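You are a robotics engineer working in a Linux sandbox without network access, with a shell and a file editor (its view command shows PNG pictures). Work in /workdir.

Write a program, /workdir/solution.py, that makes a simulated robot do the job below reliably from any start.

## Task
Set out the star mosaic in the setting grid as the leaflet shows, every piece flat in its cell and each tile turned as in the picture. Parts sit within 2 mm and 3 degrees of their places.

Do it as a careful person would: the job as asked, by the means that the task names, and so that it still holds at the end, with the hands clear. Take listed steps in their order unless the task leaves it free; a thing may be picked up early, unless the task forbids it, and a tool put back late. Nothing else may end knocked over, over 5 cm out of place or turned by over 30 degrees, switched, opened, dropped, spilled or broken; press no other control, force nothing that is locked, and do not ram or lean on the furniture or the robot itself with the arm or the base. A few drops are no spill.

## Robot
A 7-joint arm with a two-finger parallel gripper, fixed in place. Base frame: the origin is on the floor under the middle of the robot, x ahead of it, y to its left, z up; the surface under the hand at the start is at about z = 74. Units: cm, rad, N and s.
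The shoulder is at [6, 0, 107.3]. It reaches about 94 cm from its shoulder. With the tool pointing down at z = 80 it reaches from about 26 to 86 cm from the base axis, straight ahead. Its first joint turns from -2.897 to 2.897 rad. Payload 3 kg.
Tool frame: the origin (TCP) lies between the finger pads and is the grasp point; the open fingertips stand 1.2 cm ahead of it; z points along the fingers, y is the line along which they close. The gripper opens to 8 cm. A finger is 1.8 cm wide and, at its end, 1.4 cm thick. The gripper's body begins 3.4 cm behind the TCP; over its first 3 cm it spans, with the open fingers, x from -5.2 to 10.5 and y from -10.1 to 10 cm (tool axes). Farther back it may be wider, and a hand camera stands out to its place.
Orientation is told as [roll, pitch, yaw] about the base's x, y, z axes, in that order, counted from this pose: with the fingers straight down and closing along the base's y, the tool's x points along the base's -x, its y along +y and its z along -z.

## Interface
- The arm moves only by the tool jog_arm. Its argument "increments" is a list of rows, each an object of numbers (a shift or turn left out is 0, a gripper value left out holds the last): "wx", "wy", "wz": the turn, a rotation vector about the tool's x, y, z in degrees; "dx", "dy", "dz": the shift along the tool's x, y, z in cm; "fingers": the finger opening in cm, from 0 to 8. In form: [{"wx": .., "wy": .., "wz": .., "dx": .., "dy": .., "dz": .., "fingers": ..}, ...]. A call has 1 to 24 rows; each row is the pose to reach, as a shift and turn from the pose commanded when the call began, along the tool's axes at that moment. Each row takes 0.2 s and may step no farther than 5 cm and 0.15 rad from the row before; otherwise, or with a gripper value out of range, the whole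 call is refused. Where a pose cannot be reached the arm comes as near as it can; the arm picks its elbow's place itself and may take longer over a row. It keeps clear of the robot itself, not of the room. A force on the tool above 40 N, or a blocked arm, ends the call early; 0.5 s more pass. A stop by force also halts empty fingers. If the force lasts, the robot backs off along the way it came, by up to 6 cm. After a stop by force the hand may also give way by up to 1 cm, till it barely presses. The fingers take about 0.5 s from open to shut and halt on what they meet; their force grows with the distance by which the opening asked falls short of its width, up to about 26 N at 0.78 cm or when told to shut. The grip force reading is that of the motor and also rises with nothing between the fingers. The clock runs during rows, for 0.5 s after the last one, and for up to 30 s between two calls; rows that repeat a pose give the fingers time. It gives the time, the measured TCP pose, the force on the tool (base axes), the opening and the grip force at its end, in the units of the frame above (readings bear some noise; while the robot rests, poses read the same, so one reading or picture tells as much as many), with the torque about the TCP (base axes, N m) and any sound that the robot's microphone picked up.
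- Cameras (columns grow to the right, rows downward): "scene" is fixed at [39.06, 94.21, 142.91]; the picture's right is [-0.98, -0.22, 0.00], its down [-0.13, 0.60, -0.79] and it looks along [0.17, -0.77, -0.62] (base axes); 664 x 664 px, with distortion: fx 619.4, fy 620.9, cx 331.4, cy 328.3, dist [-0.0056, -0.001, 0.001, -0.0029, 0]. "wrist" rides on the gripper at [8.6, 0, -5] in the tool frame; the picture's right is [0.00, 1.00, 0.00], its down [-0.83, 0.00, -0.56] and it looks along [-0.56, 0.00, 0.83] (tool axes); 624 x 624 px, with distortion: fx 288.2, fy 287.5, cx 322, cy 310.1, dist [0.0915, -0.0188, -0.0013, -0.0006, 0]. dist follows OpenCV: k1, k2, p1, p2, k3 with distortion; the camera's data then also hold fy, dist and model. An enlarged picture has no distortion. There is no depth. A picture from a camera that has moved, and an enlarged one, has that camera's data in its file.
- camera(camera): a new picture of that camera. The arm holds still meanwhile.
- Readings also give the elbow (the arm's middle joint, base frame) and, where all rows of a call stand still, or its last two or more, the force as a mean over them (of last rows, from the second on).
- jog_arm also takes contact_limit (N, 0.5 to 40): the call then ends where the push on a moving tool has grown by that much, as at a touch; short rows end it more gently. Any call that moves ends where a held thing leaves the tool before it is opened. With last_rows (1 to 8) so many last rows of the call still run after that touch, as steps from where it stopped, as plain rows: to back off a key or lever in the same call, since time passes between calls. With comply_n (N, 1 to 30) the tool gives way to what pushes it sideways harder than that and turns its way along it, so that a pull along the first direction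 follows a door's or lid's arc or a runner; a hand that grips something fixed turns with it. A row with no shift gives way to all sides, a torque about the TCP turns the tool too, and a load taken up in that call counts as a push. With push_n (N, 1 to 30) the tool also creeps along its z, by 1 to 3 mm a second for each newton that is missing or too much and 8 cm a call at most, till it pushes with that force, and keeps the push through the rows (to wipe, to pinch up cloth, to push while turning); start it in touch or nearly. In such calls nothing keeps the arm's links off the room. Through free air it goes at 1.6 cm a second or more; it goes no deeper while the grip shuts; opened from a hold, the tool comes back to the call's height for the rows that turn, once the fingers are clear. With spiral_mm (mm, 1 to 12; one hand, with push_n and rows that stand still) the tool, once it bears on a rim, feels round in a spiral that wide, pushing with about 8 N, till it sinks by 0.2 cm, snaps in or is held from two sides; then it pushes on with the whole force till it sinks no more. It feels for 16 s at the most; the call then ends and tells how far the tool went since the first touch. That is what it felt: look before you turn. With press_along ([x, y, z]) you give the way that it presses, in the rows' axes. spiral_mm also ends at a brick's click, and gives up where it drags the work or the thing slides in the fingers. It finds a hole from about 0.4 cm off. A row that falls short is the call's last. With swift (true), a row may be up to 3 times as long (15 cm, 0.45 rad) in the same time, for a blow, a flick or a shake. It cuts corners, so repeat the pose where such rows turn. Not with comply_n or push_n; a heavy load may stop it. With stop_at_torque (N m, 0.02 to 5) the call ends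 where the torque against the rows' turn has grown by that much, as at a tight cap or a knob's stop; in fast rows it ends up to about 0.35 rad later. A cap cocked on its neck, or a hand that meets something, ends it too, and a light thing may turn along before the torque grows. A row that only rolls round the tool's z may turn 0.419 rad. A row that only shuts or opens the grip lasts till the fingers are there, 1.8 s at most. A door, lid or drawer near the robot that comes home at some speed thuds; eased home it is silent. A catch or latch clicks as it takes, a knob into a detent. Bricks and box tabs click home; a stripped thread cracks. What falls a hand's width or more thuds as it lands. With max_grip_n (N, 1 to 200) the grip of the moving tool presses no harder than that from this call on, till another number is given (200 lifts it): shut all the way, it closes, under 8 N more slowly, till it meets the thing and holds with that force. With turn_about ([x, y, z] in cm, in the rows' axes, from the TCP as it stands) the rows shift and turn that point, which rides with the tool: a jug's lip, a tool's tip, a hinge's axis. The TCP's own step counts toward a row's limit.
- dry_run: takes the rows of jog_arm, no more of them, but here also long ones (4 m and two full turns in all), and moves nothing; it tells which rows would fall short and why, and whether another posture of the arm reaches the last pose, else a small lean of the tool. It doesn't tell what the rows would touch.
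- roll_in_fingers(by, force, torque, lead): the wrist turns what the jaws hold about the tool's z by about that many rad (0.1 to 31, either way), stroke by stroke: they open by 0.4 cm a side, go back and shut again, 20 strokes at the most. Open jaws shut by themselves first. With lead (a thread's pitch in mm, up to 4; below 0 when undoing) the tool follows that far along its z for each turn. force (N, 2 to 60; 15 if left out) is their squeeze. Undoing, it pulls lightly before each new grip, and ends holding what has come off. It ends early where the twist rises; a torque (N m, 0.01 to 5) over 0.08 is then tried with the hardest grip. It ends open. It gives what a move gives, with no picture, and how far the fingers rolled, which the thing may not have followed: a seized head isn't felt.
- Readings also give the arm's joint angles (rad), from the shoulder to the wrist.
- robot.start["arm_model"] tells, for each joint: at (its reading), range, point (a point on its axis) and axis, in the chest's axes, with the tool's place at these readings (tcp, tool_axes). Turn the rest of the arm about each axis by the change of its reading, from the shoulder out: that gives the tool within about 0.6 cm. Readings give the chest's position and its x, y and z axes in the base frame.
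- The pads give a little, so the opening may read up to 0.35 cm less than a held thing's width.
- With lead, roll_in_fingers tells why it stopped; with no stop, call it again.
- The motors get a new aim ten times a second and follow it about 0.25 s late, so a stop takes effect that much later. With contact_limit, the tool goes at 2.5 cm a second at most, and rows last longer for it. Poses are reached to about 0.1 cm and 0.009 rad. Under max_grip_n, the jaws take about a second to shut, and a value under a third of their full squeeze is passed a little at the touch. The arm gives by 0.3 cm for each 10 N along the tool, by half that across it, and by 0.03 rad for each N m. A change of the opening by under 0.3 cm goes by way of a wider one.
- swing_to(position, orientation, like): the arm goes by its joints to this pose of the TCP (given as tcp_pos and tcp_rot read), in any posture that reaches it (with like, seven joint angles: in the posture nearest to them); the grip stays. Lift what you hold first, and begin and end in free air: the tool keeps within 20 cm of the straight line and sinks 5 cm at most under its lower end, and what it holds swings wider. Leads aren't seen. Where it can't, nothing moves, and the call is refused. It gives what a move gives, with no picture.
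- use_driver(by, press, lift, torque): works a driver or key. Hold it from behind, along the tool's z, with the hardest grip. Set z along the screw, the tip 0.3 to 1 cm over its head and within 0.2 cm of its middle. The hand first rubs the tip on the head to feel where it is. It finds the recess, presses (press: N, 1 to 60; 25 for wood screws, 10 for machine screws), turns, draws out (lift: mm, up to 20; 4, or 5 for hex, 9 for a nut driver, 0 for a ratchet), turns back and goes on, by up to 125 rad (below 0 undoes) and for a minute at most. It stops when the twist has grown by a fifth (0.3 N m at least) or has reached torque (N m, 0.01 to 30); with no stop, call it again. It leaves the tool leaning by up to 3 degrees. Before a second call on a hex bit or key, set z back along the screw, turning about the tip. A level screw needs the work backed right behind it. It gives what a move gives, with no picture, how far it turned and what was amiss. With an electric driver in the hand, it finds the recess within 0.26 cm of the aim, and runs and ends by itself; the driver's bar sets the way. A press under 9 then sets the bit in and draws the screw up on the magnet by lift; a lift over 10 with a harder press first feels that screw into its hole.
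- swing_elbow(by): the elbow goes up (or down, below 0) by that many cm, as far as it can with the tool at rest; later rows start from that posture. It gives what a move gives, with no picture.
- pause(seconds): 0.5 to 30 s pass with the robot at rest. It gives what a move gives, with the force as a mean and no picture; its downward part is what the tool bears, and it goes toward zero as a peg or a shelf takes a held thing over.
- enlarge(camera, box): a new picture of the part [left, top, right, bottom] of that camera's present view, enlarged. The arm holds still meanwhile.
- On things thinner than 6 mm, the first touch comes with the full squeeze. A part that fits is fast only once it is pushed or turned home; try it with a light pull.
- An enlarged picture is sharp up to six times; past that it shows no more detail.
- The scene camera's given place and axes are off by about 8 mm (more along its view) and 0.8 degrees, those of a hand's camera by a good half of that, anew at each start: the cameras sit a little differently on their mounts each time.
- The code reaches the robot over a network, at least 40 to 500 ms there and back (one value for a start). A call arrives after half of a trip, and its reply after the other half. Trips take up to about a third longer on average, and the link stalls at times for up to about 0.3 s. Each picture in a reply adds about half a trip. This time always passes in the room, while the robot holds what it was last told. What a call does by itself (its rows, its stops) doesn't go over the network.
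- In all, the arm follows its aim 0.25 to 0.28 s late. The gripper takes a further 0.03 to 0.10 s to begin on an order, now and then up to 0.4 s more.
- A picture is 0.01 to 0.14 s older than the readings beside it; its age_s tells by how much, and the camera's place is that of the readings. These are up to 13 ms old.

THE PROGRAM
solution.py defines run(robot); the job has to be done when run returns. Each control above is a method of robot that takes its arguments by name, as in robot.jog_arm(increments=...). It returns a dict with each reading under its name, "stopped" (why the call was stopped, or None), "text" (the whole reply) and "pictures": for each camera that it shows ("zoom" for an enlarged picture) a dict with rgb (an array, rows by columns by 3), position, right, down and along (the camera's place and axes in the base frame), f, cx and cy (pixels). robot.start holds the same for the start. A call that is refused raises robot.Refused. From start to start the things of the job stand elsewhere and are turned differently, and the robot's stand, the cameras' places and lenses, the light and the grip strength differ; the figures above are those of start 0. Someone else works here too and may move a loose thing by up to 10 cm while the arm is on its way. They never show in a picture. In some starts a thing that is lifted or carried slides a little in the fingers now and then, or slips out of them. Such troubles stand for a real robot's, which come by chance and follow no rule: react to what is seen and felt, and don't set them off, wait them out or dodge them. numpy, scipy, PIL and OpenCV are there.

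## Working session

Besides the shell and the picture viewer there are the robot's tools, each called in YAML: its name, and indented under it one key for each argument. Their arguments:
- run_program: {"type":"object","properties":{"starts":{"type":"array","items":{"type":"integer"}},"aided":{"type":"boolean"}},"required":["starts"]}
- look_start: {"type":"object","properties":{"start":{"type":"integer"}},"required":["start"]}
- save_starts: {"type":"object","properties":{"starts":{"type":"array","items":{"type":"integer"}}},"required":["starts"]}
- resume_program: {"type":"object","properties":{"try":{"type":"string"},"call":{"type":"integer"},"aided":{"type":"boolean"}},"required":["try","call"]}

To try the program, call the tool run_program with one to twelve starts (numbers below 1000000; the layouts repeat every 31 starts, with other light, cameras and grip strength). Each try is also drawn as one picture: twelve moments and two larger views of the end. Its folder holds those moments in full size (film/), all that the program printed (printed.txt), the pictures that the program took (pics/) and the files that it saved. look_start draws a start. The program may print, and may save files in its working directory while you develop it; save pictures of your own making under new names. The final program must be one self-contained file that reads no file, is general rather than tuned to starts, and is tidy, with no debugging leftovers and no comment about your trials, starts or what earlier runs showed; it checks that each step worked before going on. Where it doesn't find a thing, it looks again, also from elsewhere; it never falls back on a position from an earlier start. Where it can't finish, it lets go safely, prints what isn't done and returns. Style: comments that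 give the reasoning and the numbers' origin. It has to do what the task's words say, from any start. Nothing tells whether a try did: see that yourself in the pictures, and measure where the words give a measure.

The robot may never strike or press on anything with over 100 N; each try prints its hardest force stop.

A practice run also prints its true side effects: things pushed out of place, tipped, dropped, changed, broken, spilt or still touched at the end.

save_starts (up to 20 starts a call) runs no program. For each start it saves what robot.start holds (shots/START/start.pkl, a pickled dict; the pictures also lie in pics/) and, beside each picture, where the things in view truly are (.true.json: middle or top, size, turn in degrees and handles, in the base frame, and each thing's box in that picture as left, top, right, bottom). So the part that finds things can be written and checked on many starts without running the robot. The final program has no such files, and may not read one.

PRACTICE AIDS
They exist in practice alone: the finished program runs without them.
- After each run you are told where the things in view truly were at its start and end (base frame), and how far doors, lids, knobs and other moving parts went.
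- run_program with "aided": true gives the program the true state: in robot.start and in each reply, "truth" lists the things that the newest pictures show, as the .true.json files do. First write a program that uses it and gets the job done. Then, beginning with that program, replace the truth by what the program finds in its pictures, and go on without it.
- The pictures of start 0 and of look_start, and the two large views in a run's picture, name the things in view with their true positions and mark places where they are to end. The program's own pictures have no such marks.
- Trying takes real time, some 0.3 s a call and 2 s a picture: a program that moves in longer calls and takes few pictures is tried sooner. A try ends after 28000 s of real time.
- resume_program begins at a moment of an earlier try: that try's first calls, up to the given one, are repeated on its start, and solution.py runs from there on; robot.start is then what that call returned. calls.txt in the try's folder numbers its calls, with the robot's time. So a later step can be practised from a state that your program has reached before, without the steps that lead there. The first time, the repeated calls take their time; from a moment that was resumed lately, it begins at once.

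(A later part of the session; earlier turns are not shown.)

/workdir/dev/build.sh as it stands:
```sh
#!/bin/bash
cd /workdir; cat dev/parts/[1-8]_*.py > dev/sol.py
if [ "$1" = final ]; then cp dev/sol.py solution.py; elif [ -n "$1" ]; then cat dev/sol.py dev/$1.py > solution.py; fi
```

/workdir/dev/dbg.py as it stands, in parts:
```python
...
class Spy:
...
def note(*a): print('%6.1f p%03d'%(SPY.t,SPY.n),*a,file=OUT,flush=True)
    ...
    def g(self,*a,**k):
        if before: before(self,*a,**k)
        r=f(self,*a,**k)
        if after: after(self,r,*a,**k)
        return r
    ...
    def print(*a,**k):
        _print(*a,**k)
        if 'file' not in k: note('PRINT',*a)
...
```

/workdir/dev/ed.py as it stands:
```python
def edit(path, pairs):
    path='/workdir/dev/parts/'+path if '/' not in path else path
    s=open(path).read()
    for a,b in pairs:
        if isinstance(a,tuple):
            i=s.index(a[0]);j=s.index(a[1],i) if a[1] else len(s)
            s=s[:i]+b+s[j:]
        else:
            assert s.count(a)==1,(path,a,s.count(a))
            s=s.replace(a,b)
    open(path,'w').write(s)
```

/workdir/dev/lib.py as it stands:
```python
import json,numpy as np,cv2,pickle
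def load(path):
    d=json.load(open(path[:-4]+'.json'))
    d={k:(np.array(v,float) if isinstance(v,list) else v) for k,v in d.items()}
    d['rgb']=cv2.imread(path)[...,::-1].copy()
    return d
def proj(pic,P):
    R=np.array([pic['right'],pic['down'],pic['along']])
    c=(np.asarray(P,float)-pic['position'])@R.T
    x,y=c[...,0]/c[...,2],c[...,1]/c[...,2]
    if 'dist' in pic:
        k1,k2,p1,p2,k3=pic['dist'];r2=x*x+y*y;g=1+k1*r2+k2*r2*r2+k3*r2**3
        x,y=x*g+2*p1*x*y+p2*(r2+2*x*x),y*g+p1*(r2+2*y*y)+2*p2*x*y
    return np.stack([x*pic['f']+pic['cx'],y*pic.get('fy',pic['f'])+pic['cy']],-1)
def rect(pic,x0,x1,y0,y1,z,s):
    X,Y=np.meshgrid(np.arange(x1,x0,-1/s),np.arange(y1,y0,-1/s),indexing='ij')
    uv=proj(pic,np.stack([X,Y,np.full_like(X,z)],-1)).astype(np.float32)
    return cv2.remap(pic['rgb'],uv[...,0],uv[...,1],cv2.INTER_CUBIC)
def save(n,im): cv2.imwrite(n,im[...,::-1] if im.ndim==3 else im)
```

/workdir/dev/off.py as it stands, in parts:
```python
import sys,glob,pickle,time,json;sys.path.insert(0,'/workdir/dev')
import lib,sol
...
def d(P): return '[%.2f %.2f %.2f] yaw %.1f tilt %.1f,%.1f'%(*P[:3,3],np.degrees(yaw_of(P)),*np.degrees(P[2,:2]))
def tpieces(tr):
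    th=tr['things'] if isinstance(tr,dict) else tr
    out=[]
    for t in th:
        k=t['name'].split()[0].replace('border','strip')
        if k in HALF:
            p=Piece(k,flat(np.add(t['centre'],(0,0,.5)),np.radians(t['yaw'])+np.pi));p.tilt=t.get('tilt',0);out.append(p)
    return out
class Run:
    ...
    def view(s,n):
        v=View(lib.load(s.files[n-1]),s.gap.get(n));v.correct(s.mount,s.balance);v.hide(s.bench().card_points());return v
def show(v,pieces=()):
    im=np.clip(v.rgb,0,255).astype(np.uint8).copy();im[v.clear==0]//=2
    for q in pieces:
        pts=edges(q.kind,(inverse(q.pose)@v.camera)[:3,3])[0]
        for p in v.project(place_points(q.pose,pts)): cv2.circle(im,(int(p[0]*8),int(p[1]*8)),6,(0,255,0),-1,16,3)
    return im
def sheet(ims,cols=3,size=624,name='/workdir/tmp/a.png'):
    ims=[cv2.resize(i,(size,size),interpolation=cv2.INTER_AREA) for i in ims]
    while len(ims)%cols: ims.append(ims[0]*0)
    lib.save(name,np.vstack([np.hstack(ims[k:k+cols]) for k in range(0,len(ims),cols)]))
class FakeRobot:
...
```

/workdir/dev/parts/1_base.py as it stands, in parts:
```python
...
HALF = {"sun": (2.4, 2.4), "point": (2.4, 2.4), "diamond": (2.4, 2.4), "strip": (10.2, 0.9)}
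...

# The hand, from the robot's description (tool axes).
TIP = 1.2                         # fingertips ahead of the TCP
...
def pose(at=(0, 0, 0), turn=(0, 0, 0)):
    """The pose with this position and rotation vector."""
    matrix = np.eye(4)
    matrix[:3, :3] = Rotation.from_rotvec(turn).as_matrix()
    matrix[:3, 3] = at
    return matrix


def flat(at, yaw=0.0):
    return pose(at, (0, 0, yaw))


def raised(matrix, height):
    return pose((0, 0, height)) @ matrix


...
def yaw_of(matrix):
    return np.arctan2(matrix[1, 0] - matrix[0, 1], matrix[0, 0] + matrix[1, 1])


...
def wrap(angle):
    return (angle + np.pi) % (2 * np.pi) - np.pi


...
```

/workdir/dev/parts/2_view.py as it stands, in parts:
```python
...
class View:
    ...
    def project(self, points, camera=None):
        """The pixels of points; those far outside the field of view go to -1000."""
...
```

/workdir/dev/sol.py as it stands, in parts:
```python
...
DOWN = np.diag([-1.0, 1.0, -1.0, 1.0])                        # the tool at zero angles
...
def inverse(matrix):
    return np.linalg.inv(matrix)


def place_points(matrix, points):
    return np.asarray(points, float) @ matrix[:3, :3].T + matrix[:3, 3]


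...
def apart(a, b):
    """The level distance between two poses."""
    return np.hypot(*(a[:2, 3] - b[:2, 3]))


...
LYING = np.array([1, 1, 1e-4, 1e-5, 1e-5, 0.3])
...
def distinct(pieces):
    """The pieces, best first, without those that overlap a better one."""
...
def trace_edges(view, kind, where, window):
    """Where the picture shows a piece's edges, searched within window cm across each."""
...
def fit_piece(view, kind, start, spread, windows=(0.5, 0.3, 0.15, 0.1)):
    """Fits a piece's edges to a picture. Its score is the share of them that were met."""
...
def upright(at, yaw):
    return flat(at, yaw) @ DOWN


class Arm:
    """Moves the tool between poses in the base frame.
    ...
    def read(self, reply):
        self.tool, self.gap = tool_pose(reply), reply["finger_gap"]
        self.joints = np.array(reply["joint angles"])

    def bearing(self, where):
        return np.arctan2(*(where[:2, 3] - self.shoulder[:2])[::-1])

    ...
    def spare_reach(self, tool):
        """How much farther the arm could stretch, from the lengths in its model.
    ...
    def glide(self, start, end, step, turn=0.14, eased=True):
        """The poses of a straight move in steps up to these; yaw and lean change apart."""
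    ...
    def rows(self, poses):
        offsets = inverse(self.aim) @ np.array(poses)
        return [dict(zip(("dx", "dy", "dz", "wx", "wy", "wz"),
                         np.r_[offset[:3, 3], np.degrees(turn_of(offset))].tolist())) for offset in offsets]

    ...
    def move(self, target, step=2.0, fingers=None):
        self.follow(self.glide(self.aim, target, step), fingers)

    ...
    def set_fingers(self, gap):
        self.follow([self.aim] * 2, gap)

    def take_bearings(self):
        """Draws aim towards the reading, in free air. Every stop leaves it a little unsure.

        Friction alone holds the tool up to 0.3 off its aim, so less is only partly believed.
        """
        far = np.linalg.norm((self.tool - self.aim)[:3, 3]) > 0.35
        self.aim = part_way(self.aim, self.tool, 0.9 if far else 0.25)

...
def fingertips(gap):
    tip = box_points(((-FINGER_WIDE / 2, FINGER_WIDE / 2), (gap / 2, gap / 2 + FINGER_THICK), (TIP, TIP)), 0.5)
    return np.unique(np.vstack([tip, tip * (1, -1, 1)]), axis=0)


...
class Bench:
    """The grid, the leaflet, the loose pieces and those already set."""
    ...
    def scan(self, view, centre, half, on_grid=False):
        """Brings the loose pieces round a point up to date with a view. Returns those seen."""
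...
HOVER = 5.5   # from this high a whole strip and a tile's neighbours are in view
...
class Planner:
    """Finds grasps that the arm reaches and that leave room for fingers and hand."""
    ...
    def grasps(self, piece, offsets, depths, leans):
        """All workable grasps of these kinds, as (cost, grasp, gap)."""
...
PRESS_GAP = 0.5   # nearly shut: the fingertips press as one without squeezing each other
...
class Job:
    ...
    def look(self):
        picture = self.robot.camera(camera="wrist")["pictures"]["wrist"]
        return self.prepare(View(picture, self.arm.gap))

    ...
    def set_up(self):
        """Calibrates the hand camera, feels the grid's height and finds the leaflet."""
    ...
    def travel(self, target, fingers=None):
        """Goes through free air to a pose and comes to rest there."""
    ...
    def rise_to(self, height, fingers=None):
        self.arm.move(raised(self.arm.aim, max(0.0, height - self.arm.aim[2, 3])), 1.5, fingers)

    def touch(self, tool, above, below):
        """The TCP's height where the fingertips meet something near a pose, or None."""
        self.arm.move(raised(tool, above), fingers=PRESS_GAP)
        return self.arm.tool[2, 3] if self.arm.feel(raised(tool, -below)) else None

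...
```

View /workdir/tmp/a.png

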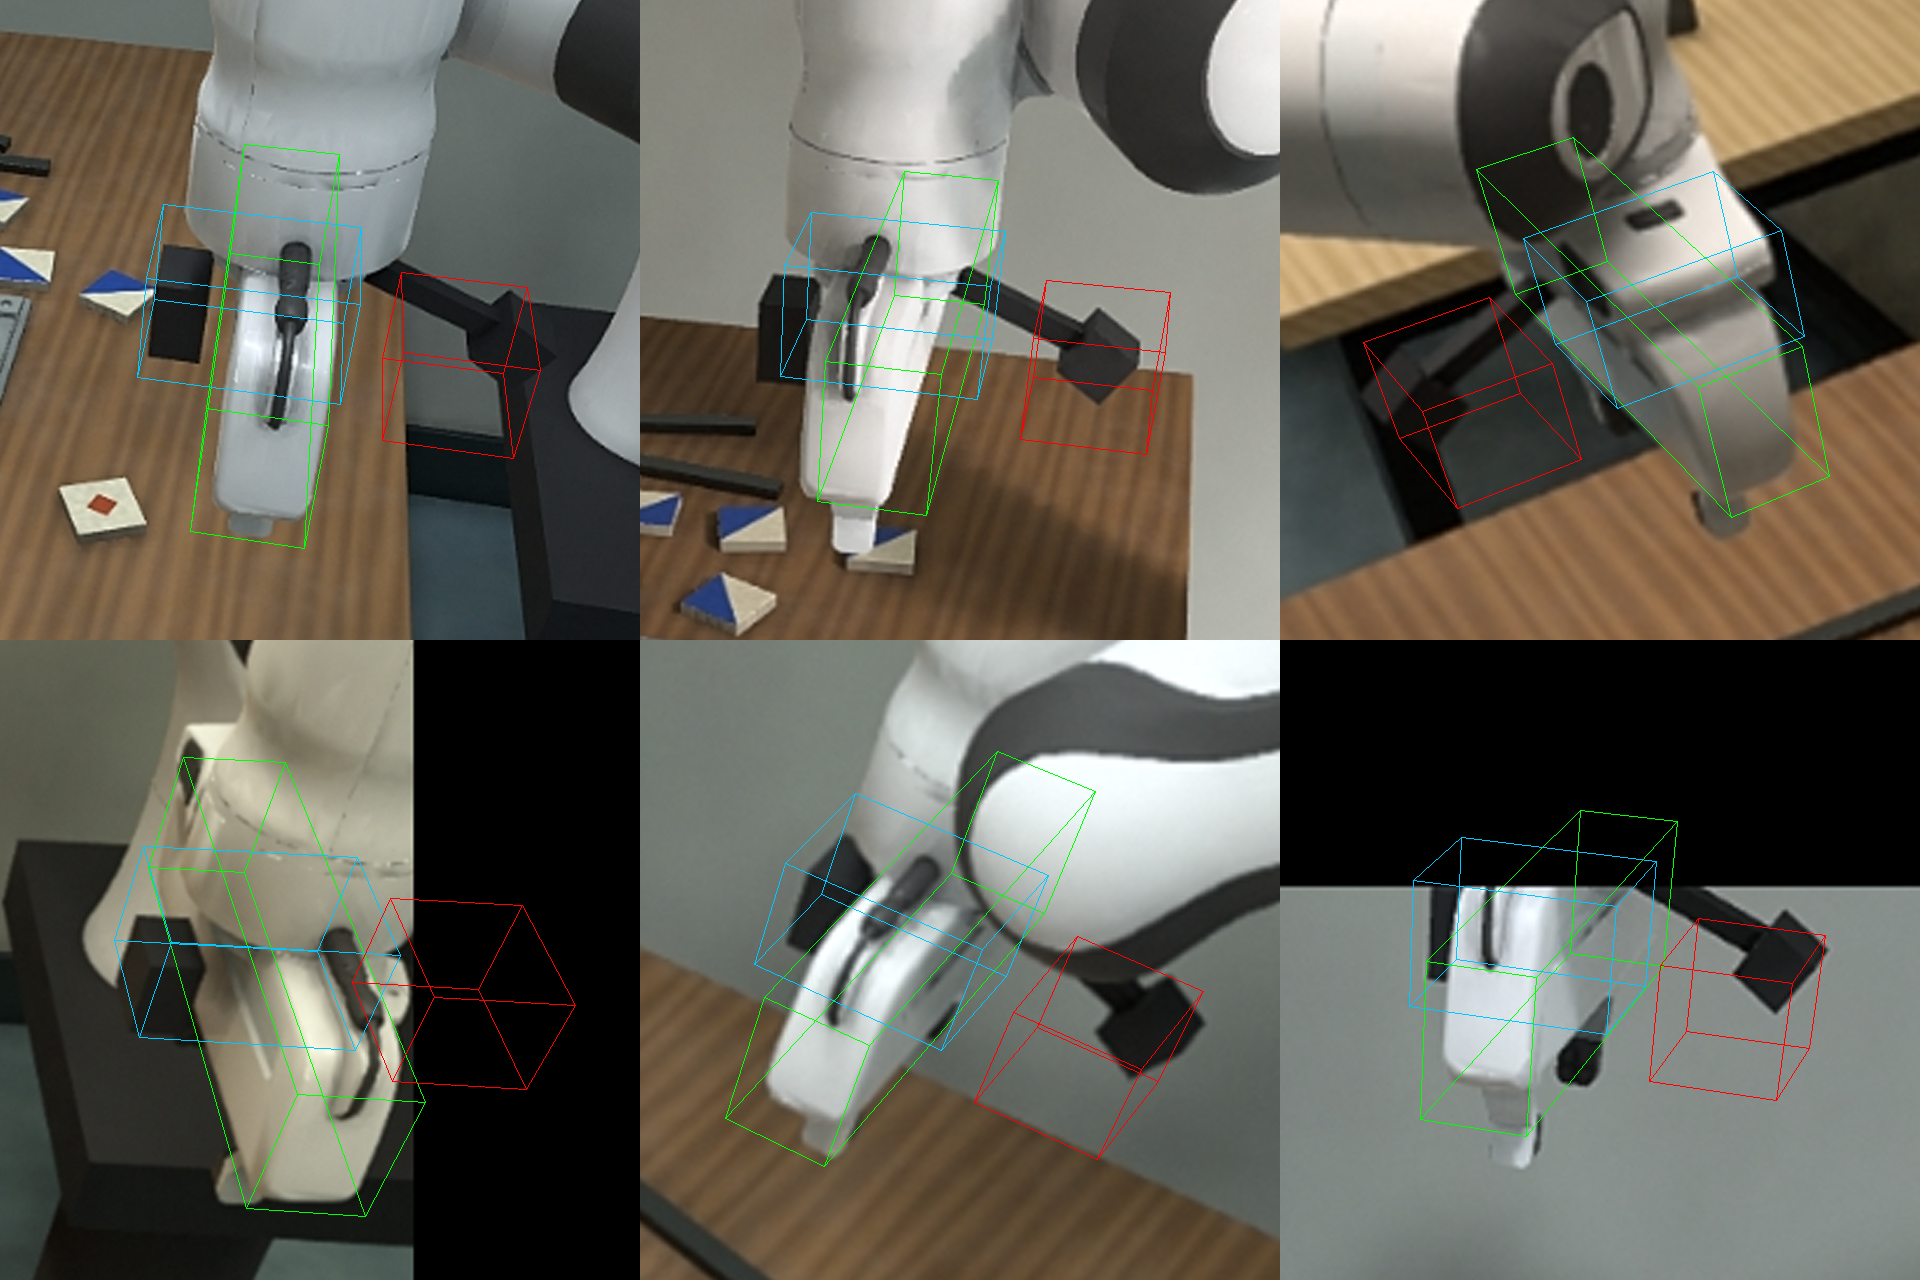

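```bash
cd /workdir && python3 - <<'EOF'
import sys;sys.path.insert(0,'/workdir/dev')
from ed import edit
edit('1_base.py',[
(('# The hand, from','DOWN = '),'''# The hand (tool axes): the fingers from the robot's description, the rest from pictures.
TIP = 1.2                         # fingertips ahead of the TCP
FINGER_WIDE, FINGER_THICK = 1.8, 1.4
HAND_BOXES = (((-2.2, 2.2), (-10.3, 10.3), (-9.5, -3.4)),     # the fingers' rail
              ((-5.3, 3.2), (-3.0, 3.0), (-10.0, -5.0)),      # its middle
              ((3.2, 10.5), (-2.5, 2.5), (-9.0, -4.0)),       # camera
              ((-7.5, 4.5), (-7.5, 7.5), (-15.0, -11.0)))     # wrist
'''),
])
EOF
dev/build.sh; ls shots/0 shots/0/pics; cat > tmp/f2.py <<'EOF'
import sys;sys.path.insert(0,'/workdir/dev')
from off import *
arm=Arm(FakeRobot())
for n in range(20):
    if n==9: continue
    tr=[p for f in glob.glob(f'shots/{n}/pics/*.true.json') for p in tpieces(json.load(open(f)))]
    tr=distinct(tr)
    b=Bench(flat((68.2,10.05,74.8)),flat((87.2,10.5,74.0)),21.4);b.loose=tr;pl=Planner(arm,b)
    out=[]
    for p in tr:
        sp=arm.spare_reach(upright(raised(p.pose,.82)[:3,3],0))
        if sp<-2.5:
            reach=HALF[p.kind][0]-1
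            gs=list(pl.grasps(p,np.linspace(-reach,reach,9 if p.kind=='strip' else 5),(0.8,0.4),(0.0,-0.12,-0.24,-0.36,0.15,0.3,0.4,0.5,0.6,0.7)))
            out.append('%s(%.0f,%.0f) r%.1f off%+.0f sp%.1f n%d l%s'%(p.kind[:2],*p.pose[:2,3],np.hypot(*p.pose[:2,3]),np.degrees(wrap(4*(yaw_of(p.pose)-arm.bearing(p.pose)))/4),sp,len(gs),min([abs(g[3][2]) for g in gs],default='-')))
    print(n,len(tr),' | '.join(out))
EOF
python3 tmp/f2.py
```

```text
shots/0:
pics
start.pkl

shots/0/pics:
000_scene.json
000_scene.png
000_scene.true.json
000_wrist.json
000_wrist.png
000_wrist.true.json
0 16 di(81,38) r89.8 off-34 sp-5.0 n42 l0.3 | st(73,54) r91.0 off-36 sp-6.8 n66 l0.0
1 16 di(85,38) r93.0 off-39 sp-8.1 n2 l0.7 | st(75,45) r88.0 off-29 sp-3.5 n114 l0.0 | su(90,-17) r91.9 off-11 sp-6.6 n0 l-
2 16 di(82,38) r90.2 off-25 sp-5.3 n44 l0.3
3 16 di(85,37) r92.9 off+40 sp-8.0 n0 l- | su(87,-20) r89.0 off+32 sp-3.7 n14 l0.24
4 16 di(85,38) r92.8 off-18 sp-7.8 n18 l0.5 | st(74,51) r90.3 off-40 sp-5.9 n68 l0.0 | su(88,-16) r88.9 off+19 sp-3.6 n9 l0.24
5 16 di(82,39) r90.4 off-41 sp-5.5 n27 l0.4 | st(75,55) r92.9 off-34 sp-8.6 n44 l0.12 | st(76,47) r89.8 off-26 sp-5.3 n92 l0.0 | su(84,30) r88.7 off-27 sp-3.6 n59 l0.24
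6 16 di(84,40) r93.4 off+1 sp-8.5 n15 l0.5 | su(88,-16) r89.1 off+15 sp-3.7 n7 l0.24
7 16 di(81,42) r91.1 off-0 sp-6.3 n41 l0.3 | su(90,-18) r91.9 off-17 sp-6.6 n0 l-
8 16 di(84,40) r92.8 off-40 sp-8.0 n2 l0.7 | st(75,53) r92.3 off-32 sp-8.0 n52 l0.12 | su(92,-15) r93.1 off-43 sp-7.7 n0 l-
10 16 di(80,39) r88.7 off-30 sp-3.9 n60 l0.24 | st(70,55) r88.9 off-27 sp-4.8 n95 l0.0
11 16 di(82,38) r89.9 off-32 sp-5.0 n43 l0.3 | su(91,-17) r92.5 off-13 sp-7.1 n0 l-
12 16 di(83,39) r91.7 off-20 sp-6.8 n29 l0.36 | st(75,46) r88.3 off-33 sp-3.9 n102 l0.0
13 16 di(81,42) r91.1 off-14 sp-6.4 n36 l0.36
14 16 di(83,40) r91.9 off+34 sp-7.1 n0 l- | su(92,-14) r93.5 off-17 sp-8.1 n0 l-
15 16 di(81,38) r89.7 off-9 sp-4.9 n56 l0.24
16 16 di(82,38) r90.2 off-16 sp-5.4 n48 l0.3 | su(83,29) r87.9 off-26 sp-2.8 n66 l0.12 | su(91,-18) r92.8 off+35 sp-7.5 n0 l-
17 16 di(83,40) r92.3 off-11 sp-7.4 n26 l0.4 | su(86,-20) r87.9 off-1 sp-2.7 n76 l0.12
18 16 di(81,38) r89.8 off-14 sp-5.0 n54 l0.24 | st(76,45) r88.7 off-24 sp-4.1 n102 l0.0 | su(86,-20) r88.0 off+41 sp-2.7 n16 l0.24
19 16 di(84,39) r92.4 off-43 sp-7.6 n2 l0.7 | st(70,54) r88.5 off-35 sp-4.4 n96 l0.0
```

```bash
cd /workdir && cat > dev/x2b.py <<'EOF'
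def work(self):
    self.set_up()
    arm,b=self.arm,self.bench
    tips=fingertips(PRESS_GAP)
    cases=[((48.9,39.6),0,0,0,5,0),((62.2,39.1),0.0,0,0,5,1),((66.3,-18.6),0.45,0,0,3,1),((79.9,28.3),0.5,0.8,0,5,1),((82.5,-10.7),0.45,0,0,9,1),((84.7,38.4),0.55,3.0,0,5,1)]
    for xy,lean,turn,_,force,push in cases:
      try:
        p=min(b.loose,key=lambda p:np.hypot(*(p.pose[:2,3]-xy)))
        br=arm.bearing(p.pose);out=np.array([np.cos(br),np.sin(br),0])
        T=pose((0,0,0),np.cross(out,(0,0,1))*lean)@upright((0,0,0),br+turn)
        w=place_points(T,tips);low=w[w[:,2]<w[:,2].min()+0.1].mean(0)
        T=pose(p.pose[:3,3]-1.0*out-low)@T
        self.travel(raised(T,HOVER),8)
        seen=b.scan(self.look(),p.pose[:3,3],16);p0=min(seen,key=lambda q:apart(q.pose,p.pose))
        h=self.touch(T,1.2,0.6)
        way=-out*2.5
        a=arm.aim if push else raised(arm.aim,-0.15)
        poses=[a]*2+arm.glide(a,pose(way)@a,0.3,eased=False)
        k=dict(push_n=force,press_along=(arm.aim[:3,:3].T@(0,0,-1.)).tolist()) if push else {}
        r=self.robot.jog_arm(increments=arm.rows(poses),**k);arm.read(r)
        note('stop',r['stopped'],'force',r['wrist_force'],'lag',(arm.tool-poses[-1])[:3,3].round(2))
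        arm.aim=poses[-1] if not push else arm.tool
        arm.move(raised(arm.aim,HOVER));arm.set_fingers(8);note('lag up',(arm.tool-arm.aim)[:3,3].round(2));arm.take_bearings()
        seen=b.scan(self.look(),p.pose[:3,3],16);p1=min(seen,key=lambda q:apart(q.pose,p.pose))
        print('lean',lean,'turn',turn,'F',force,push,'touch %.2f'%(h-T[2,3]),'moved %.2f'%((p0.pose-p1.pose)[:3,3]@out),'turned %.1f'%np.degrees(yaw_of(inverse(p0.pose)@p1.pose)),r['wrist_force'])
      except Setback as e:
        print('setback',e);self.rise_to(84)
Job.work=work
EOF
cat dev/dbg.py dev/x2b.py > dev/x2.py; dev/build.sh x2
```

```text
(no output)
```

run_program:
  starts: [1]
  aided: true

```text
start 1: the program ran to its end; ended at 203 s after 87 calls; force stops 0; side effects: none; picture: runs/011_start1/film.png
truly, at the start (base frame, cm): sun mosaic tile middle [48.9, 39.6, 74.5], turned 16.0 degrees; point mosaic tile middle [50.5, -18.0, 74.5], turned 105.0 degrees; point mosaic tile middle [63.2, 31.4, 74.5], turned 99.0 degrees; diamond mosaic tile middle [84.7, 38.4, 74.5], turned -103.0 degrees; border strip middle [64.6, 52.1, 74.5], turned -11.0 degrees; sun mosaic tile middle [65.7, -8.6, 74.5], turned 14.0 degrees; point mosaic tile middle [62.2, 39.1, 74.5], turned 105.0 degrees; point mosaic tile middle [44.8, -0.2, 74.5], turned -179.0 degrees; diamond mosaic tile middle [55.7, 28.5, 74.5], turned 5.0 degrees; border strip middle [75.4, 45.4, 74.5], turned 4.0 degrees; sun mosaic tile middle [79.9, 28.3, 74.5], turned 86.0 degrees; point mosaic tile middle [82.5, -10.7, 74.5], turned 177.0 degrees; point mosaic tile middle [66.3, -18.6, 74.5], turned 83.0 degrees; diamond mosaic tile middle [73.1, -7.6, 74.5], turned -94.0 degrees; border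 strip middle [71.7, -24.5, 74.5], turned 2.0 degrees; sun mosaic tile middle [90.4, -16.6, 74.5], turned 68.0 degrees
truly, at the end (base frame, cm): sun mosaic tile middle [47.3, 38.1, 74.5], turned 16.0 degrees; point mosaic tile middle [50.5, -18.0, 74.5], turned 105.0 degrees; point mosaic tile middle [63.2, 31.4, 74.5], turned 99.0 degrees; diamond mosaic tile middle [82.5, 37.3, 74.5], turned -103.0 degrees; border strip middle [64.6, 52.1, 74.5], turned -11.0 degrees; sun mosaic tile middle [65.7, -8.6, 74.5], turned 14.0 degrees; point mosaic tile middle [60.4, 37.8, 74.5], turned 105.0 degrees; point mosaic tile middle [44.8, -0.2, 74.5], turned -179.0 degrees; diamond mosaic tile middle [55.7, 28.5, 74.5], turned 5.0 degrees; border strip middle [75.4, 45.4, 74.5], turned 4.0 degrees; sun mosaic tile middle [77.6, 27.4, 74.5], turned 86.0 degrees; point mosaic tile middle [80.0, -10.4, 74.5], turned 177.0 degrees; point mosaic tile middle [64.3, -18.0, 74.5], turned 83.0 degrees; diamond mosaic tile middle [73.1, -7.6, 74.5], turned -94.0 degrees; border strip middle [71.7, -24.5, 74.5], turned 2.0 degrees; sun mosaic tile middle [90.4, -16.6, 74.5], turned 68.0 degrees
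lean 0 turn 0 F 5 0 touch -0.01 moved 2.18 turned -0.1 [1.0, 1.5, 5.0]
lean 0.0 turn 0 F 5 1 touch -0.02 moved 2.16 turned -0.2 [1.8, 0.4, 4.0]
lean 0.45 turn 0 F 3 1 touch -0.03 moved 2.19 turned 0.3 [1.6, -0.3, 2.7]
lean 0.5 turn 0.8 F 5 1 touch -0.02 moved 2.49 turned -0.1 [1.7, 0.9, 4.3]
lean 0.45 turn 0 F 9 1 touch -0.01 moved 2.55 turned -0.5 [0.4, 1.5, 11.2]
lean 0.55 turn 3.0 F 5 1 touch 0.02 moved 2.45 turned -0.0 [1.8, 0.9, 5.2]
The mosaic is set out.
robot time 203.0 cpu 17 pics 24
```

```bash
cd /workdir && cat > tmp/g1.py <<'EOF'
import sys;sys.path.insert(0,'/workdir/dev')
from off import *
def lines(v,f):
    t=trace_edges(v,f.kind,f.pose,0.3)
    e=np.sum((t.pixels-v.project(place_points(f.pose,t.points)))*t.normals,1)/t.scale
    return ' '.join('%d:%+.2f(%.2f,%.0f)'%(l,np.median(e[t.line==l]),np.median(t.strength[t.line==l]),np.median(t.scale[t.line==l])) for l in np.unique(t.line))
r=Run('010_start2');ims=[]
for e in r.log:
    if e[0]=='pick' and e[2]=='strip':
        v=r.view(e[1]);f=fit_piece(v,'strip',e[3],LYING);print('hover',e[1],'%.2f'%f.score,lines(v,f));ims.append(show(v,[f]))
    if e[0]=='grip' and e[2]=='strip':
        v=r.view(e[1]);f=fit_piece(v,'strip',v.tool@e[3],LYING,(0.3,.15,.1));print('  grip',e[1],'%.2f'%f.score,d(DOWN@inverse(v.tool)@f.pose),lines(v,f));ims.append(show(v,[f]))
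    if e[0]=='inspect' and e[2]=='strip':
        v=r.view(e[1]);f=fit_piece(v,'strip',e[3],LYING,(0.3,.15,.1));print('  insp',e[1],'%.2f'%f.score,d(inverse(e[3])@f.pose),lines(v,f));ims.append(show(v,[f]))
sheet(ims[:6],3)
EOF
python3 tmp/g1.py
```

```text
hover 68 0.83 0:+0.04(0.59,21) 1:+0.10(1.16,9) 2:+0.02(0.58,21) 3:+0.00(0.76,51)
  grip 69 0.54 [1.05 -0.05 -0.78] yaw 179.9 tilt -0.0,0.0 0:+0.09(0.65,32) 1:-0.19(0.01,10) 2:+0.00(1.19,28) 3:+0.04(1.07,80)
  insp 70 0.90 [-0.07 -0.09 0.00] yaw -0.0 tilt 0.0,0.0 0:-0.01(1.06,22) 2:-0.04(0.53,22) 3:+0.01(0.84,10)
hover 71 0.69 0:+0.01(0.61,20) 1:+0.03(1.57,49) 2:+0.01(0.55,20) 3:+0.20(0.94,9)
  grip 72 0.99 [0.84 -0.01 -0.88] yaw 0.0 tilt 0.0,-0.0 0:+0.01(0.84,36) 1:+0.00(0.98,80) 2:+0.02(0.82,36)
  insp 73 0.94 [0.08 -0.12 0.00] yaw 0.1 tilt 0.0,-0.0 0:-0.01(0.29,22) 1:+0.00(0.73,10) 2:-0.00(0.95,22)
hover 74 0.69 0:+0.02(0.52,20) 1:+0.16(1.03,9) 2:+0.01(0.54,20) 3:+0.00(1.24,46)
  grip 75 1.00 [1.02 -0.01 -0.78] yaw -179.8 tilt 0.0,0.0 0:+0.02(0.51,27) 1:+0.01(0.32,10) 2:+0.01(0.76,28) 3:+0.04(1.11,80)
  insp 76 0.88 [0.02 0.04 -0.00] yaw -0.3 tilt -0.0,0.0 0:-0.02(0.36,22) 1:+0.00(1.64,64) 2:-0.00(0.40,22) 3:+0.11(0.75,10)
hover 77 0.73 0:+0.01(0.54,20) 1:-0.00(0.80,37) 2:+0.02(0.57,20) 3:+0.18(0.96,9)
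hover 78 0.69 0:+0.01(0.55,20) 1:-0.00(1.32,48) 2:+0.02(0.58,20) 3:+0.24(1.02,9)
  grip 79 0.92 [0.86 -0.02 -0.76] yaw 0.0 tilt 0.0,-0.0 0:+0.01(1.02,33) 1:-0.00(0.82,80) 2:+0.02(0.42,38)
  insp 80 0.88 [-0.11 -0.02 -0.00] yaw -0.4 tilt 0.0,0.0 0:-0.00(0.85,23) 2:+0.00(0.27,23) 3:+0.00(0.75,10)
```

View /workdir/tmp/a.png

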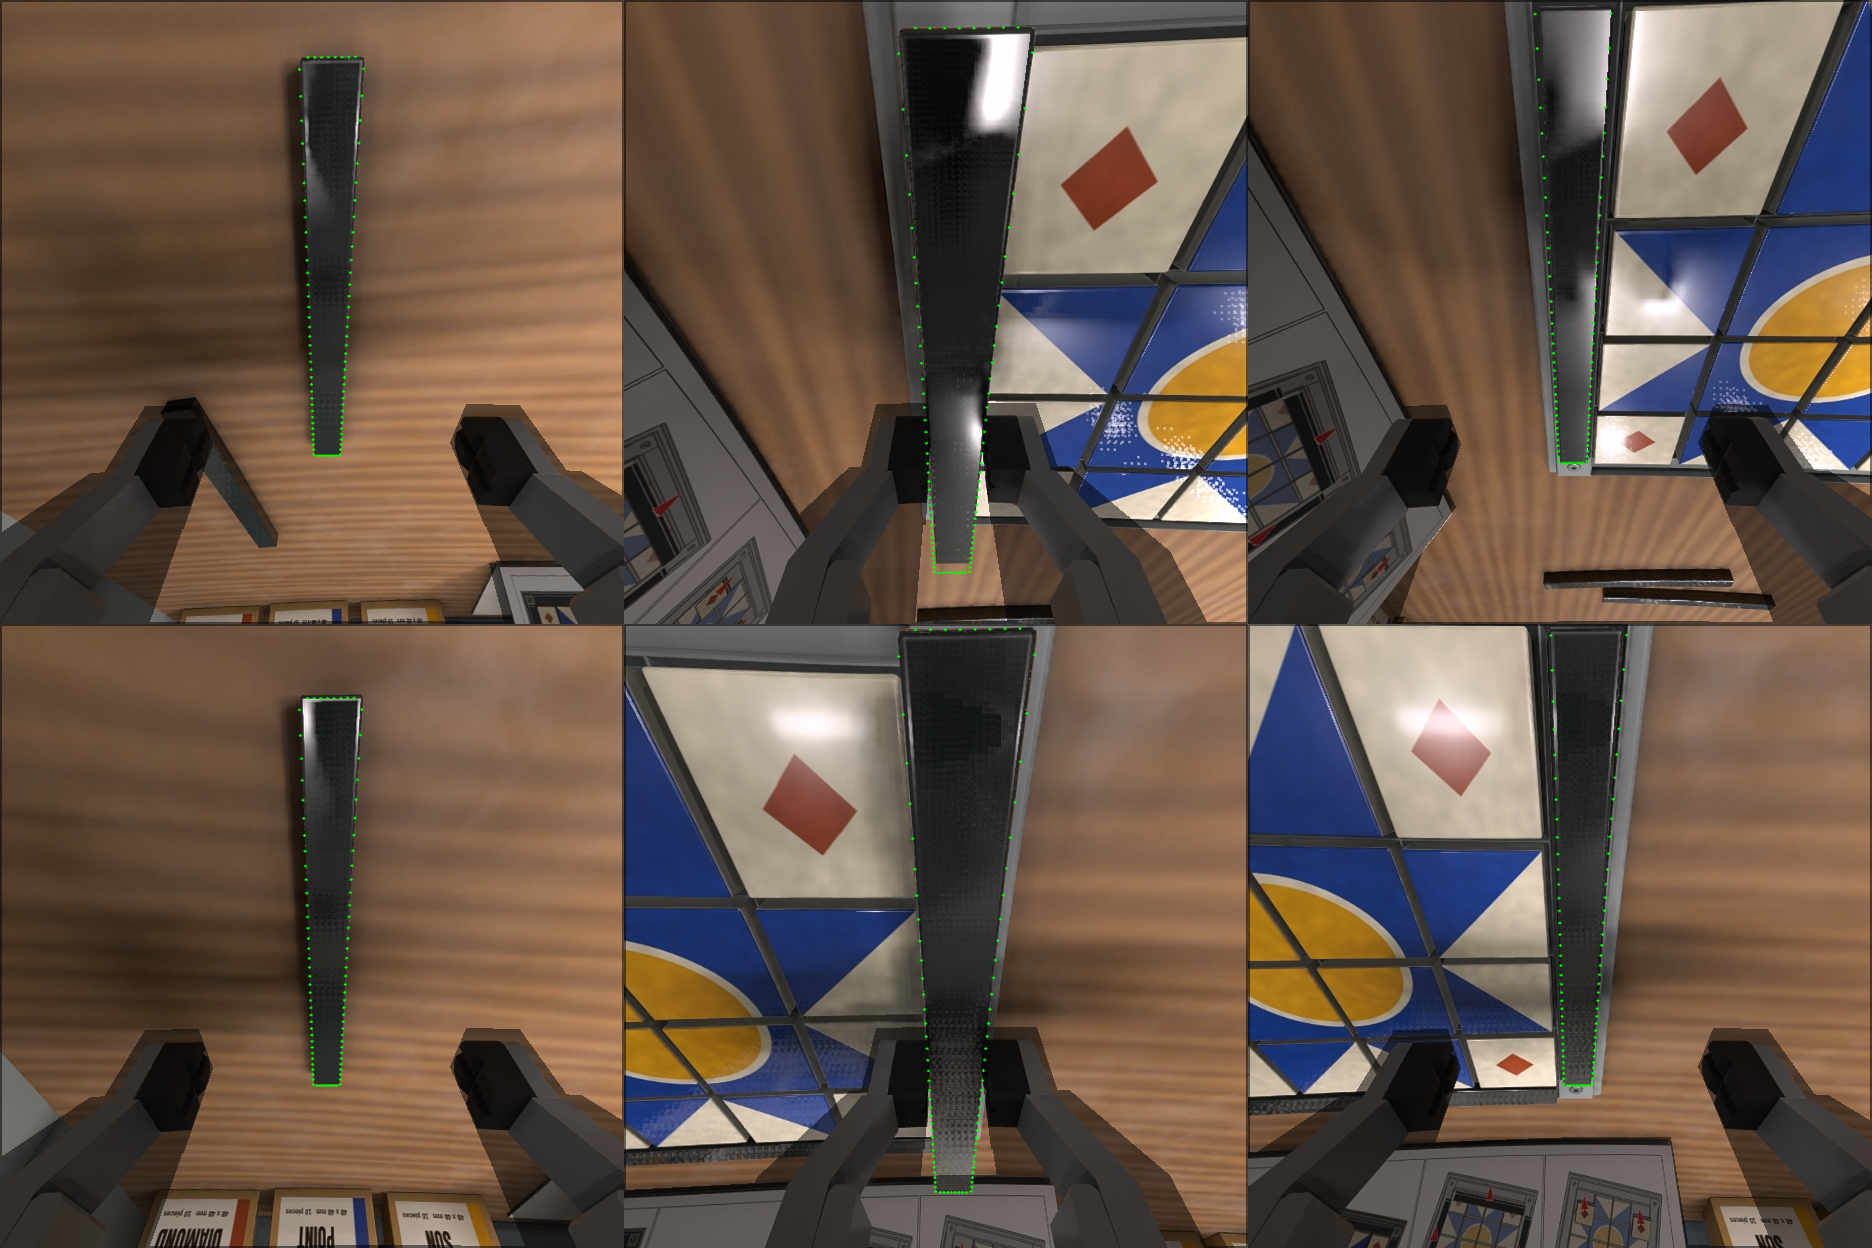

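```bash
cd /workdir && grep -E 'stop|lag up' runs/011_start1/trace.txt | cut -c1-200; python3 - <<'EOF'
import pickle,numpy as np
log=pickle.load(open('/workdir/runs/011_start1/log.pkl','rb'))
for e in log:
    if e[0]=='call' and e[1]=='jog_arm' and 'push_n' in e[2]: print(e[3]['text'][-300:]);break
EOF
grep -E 'PRINT|down|held|RECOV|SURV' runs/010_start1/trace.txt runs/010_start3/trace.txt | cut -c1-150 | grep -v picked | head -60
```

```text
 101.5 p013 stop None force [1.0, 1.5, 5.0] lag [0.07 0.03 0.14]
 104.5 p013 lag up [ 0.06 -0.09  0.01]
 116.1 p015 stop None force [1.8, 0.4, 4.0] lag [ 0.15  0.01 -0.  ]
 119.1 p015 lag up [-0.1  -0.01 -0.21]
 133.2 p017 stop None force [1.6, -0.3, 2.7] lag [-0.08  0.    0.02]
 136.2 p017 lag up [ 0.06  0.   -0.09]
 150.1 p019 stop None force [1.7, 0.9, 4.3] lag [ 0.17  0.04 -0.03]
 153.1 p019 lag up [-0.13 -0.1  -0.36]
 166.4 p021 stop None force [0.4, 1.5, 11.2] lag [ 0.25 -0.11 -0.  ]
 169.4 p021 lag up [-0.17  0.05 -0.57]
 188.1 p023 stop None force [1.8, 0.9, 5.2] lag [ 0.09  0.08 -0.01]
 191.1 p023 lag up [-0.12  0.06 -0.46]
0.02, 0.01]
finger_gap: 0.59
grip_force: 0.5
joint angles: [0.906, 0.808, -0.311, 1.765, 0.387, 0.625, -0.241]
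elbow: [25.35, 20.82, 123.43]
joints allow a turn about the tool's z of: [2.618, -4.189]
chest position: [-0.01, 0.0, 107.29]
chest axes: [[1.0, 0.0, 0.0], [0.0, 1.0, 0.0], [0.0, 0.0, 1.0]]
runs/010_start1/trace.txt: 101.0 p013 held [0.02 -0.02 -0.82] yaw -90.0 tilt 0.0,0.0 fits 0.96 0.96 1
runs/010_start1/trace.txt: 105.9 p013   down True [-0.00 0.04 -0.02] yaw 0.3 tilt 0.1,0.1 lag [ 0.   -0.04 -0.  ]
runs/010_start1/trace.txt: 134.2 p016 held [-0.02 -0.01 -0.72] yaw -179.9 tilt -0.0,-0.0 fits 0.93 0.93 1
runs/010_start1/trace.txt: 138.2 p016   down True [-0.04 0.03 0.46] yaw -0.1 tilt 0.1,-0.1 lag [ 0.03  0.04 -0.  ]
runs/010_start1/trace.txt: 195.8 p020 held [0.04 -0.02 -0.89] yaw -89.6 tilt 0.0,0.0 fits 0.78 0.78 1
runs/010_start1/trace.txt: 200.7 p020   down True [-0.00 -0.10 0.13] yaw -0.0 tilt 0.0,0.0 lag [-0.  -0.1 -0. ]
runs/010_start1/trace.txt: 211.0 p021 PRINT Not done (no sun can be gripped): step 2, sun 4; step 3, point 1; step 3, point 2; step 3, point 3; step 3
runs/010_start3/trace.txt: 109.0 p014 held [-0.01 -0.02 -0.80] yaw -180.0 tilt 0.0,0.0 fits 0.97 0.97 1
runs/010_start3/trace.txt: 114.0 p014   down True [-0.01 -0.02 0.01] yaw 0.0 tilt 0.1,0.1 lag [ 0.01  0.02 -0.  ]
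runs/010_start3/trace.txt: 142.9 p017 held [-0.09 -0.02 -0.78] yaw -89.9 tilt 0.0,-0.0 fits 0.92 0.92 1
runs/010_start3/trace.txt: 148.0 p017   down True [0.04 -0.04 0.01] yaw -0.1 tilt 0.2,0.1 lag [-0.04 -0.04 -0.  ]
runs/010_start3/trace.txt: 203.7 p021 held [-0.07 -0.02 -0.78] yaw -90.1 tilt -0.0,0.0 fits 0.96 0.96 1
runs/010_start3/trace.txt: 208.8 p021   down True [-0.01 -0.05 -0.00] yaw -0.2 tilt -0.0,0.0 lag [-0.01 -0.05 -0.  ]
runs/010_start3/trace.txt: 266.4 p025 held [0.10 -0.03 -0.82] yaw -89.5 tilt -0.0,0.0 fits 0.94 0.94 1
runs/010_start3/trace.txt: 270.5 p025   down True [-0.00 0.06 0.37] yaw -0.1 tilt -0.0,-0.1 lag [-0.06 -0.   -0.  ]
runs/010_start3/trace.txt: 300.9 p028 held [-0.07 0.01 -0.87] yaw 90.0 tilt -0.0,-0.0 fits 0.92 0.92 1
runs/010_start3/trace.txt: 305.9 p028   down True [-0.01 0.07 0.01] yaw 0.1 tilt 0.1,0.1 lag [-0.07 -0.01 -0.  ]
runs/010_start3/trace.txt: 334.1 p031 held [0.06 -0.01 -0.81] yaw 89.9 tilt 0.0,-0.0 fits 0.99 0.99 1
runs/010_start3/trace.txt: 339.2 p031   down True [-0.04 -0.03 0.00] yaw -0.1 tilt -0.1,-0.0 lag [ 0.04  0.03 -0.  ]
runs/010_start3/trace.txt: 368.2 p034 held [-0.17 -0.01 -0.90] yaw 90.0 tilt -0.0,-0.0 fits 0.98 0.98 1
runs/010_start3/trace.txt: 373.2 p034   down True [-0.00 0.02 0.02] yaw 0.1 tilt -0.2,0.0 lag [ 0.02  0.   -0.  ]
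runs/010_start3/trace.txt: 400.6 p037 held [-0.11 -0.02 -0.85] yaw -90.1 tilt -0.0,0.0 fits 0.93 0.93 1
runs/010_start3/trace.txt: 405.9 p037   down True [-0.04 0.06 -0.01] yaw 0.1 tilt -0.1,-0.0 lag [-0.04  0.06 -0.  ]
runs/010_start3/trace.txt: 432.1 p040 held [-0.15 -0.01 -0.76] yaw -179.9 tilt -0.0,-0.0 fits 0.88 0.88 1
runs/010_start3/trace.txt: 436.3 p040   down True [-0.09 -0.07 0.44] yaw 0.0 tilt -0.0,-0.0 lag [ 0.09  0.07 -0.  ]
runs/010_start3/trace.txt: 466.3 p043 held [-0.05 -0.02 -0.75] yaw -90.1 tilt 0.0,0.0 fits 0.92 0.92 1
runs/010_start3/trace.txt: 470.8 p043   down True [-0.09 -0.03 0.45] yaw 0.1 tilt 0.1,0.0 lag [-0.03  0.09 -0.  ]
runs/010_start3/trace.txt: 497.9 p046 held [-0.05 0.01 -0.76] yaw 0.0 tilt 0.0,-0.0 fits 0.91 0.91 1
runs/010_start3/trace.txt: 502.3 p046   down True [-0.02 0.04 0.43] yaw 0.2 tilt 0.2,-0.1 lag [-0.02  0.04 -0.  ]
runs/010_start3/trace.txt: 532.2 p049 held [0.01 -0.01 -0.88] yaw -0.0 tilt 0.0,-0.0 fits 0.96 0.96 1
runs/010_start3/trace.txt: 537.0 p049   down True [-0.03 0.01 0.30] yaw 0.0 tilt 0.0,-0.1 lag [-0.01 -0.03 -0.  ]
runs/010_start3/trace.txt: 563.1 p052 held [-0.07 -0.01 -0.86] yaw -89.9 tilt 0.0,0.0 fits 0.98 0.98 1
runs/010_start3/trace.txt: 567.5 p052   down True [-0.04 0.05 0.32] yaw 0.0 tilt -0.1,0.0 lag [-0.04  0.05 -0.  ]
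runs/010_start3/trace.txt: 591.9 p055 held [-0.07 -0.01 -0.80] yaw 0.1 tilt 0.0,0.0 fits 0.98 0.98 1
runs/010_start3/trace.txt: 596.2 p055   down True [0.02 0.04 0.41] yaw -0.1 tilt -0.0,-0.1 lag [-0.04  0.02 -0.  ]
runs/010_start3/trace.txt: 621.1 p058 held [0.01 -0.02 -0.77] yaw 0.1 tilt 0.0,-0.0 fits 0.89 0.89 1
runs/010_start3/trace.txt: 625.7 p058   down True [0.01 0.05 0.43] yaw 0.2 tilt -0.0,-0.1 lag [-0.05  0.01 -0.  ]
runs/010_start3/trace.txt: 635.8 p059 PRINT Not done (no diamond can be gripped): step 5, diamond 4; step 6, strip 1; step 6, strip 2; step 6, strip 3
```

```bash
cd /workdir; ls; ls dev dev/parts; wc -l dev/parts/*; cat dev/build.sh; cat dev/ed.py
```

```text
dev
pics
runs
shots
solution.py
start0
tmp
trace.txt
dev:
build.sh
dbg.py
ed.py
lib.py
off.py
parts
parts_v1
sol.py
x1.py
x2.py
x2b.py
xhead.py

dev/parts:
1_base.py
2_view.py
3_pieces.py
4_arm.py
5_bench.py
6_plan.py
7_job.py
  165 dev/parts/1_base.py
  228 dev/parts/2_view.py
  225 dev/parts/3_pieces.py
  140 dev/parts/4_arm.py
  113 dev/parts/5_bench.py
  137 dev/parts/6_plan.py
  414 dev/parts/7_job.py
 1422 total
#!/bin/bash
cd /workdir; cat dev/parts/[1-8]_*.py > dev/sol.py
if [ "$1" = final ]; then cp dev/sol.py solution.py; elif [ -n "$1" ]; then cat dev/sol.py dev/$1.py > solution.py; fi
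def edit(path, pairs):
    path='/workdir/dev/parts/'+path if '/' not in path else path
    s=open(path).read()
    for a,b in pairs:
        if isinstance(a,tuple):
            i=s.index(a[0]);j=s.index(a[1],i) if a[1] else len(s)
            s=s[:i]+b+s[j:]
        else:
            assert s.count(a)==1,(path,a,s.count(a))
            s=s.replace(a,b)
    open(path,'w').write(s)
```

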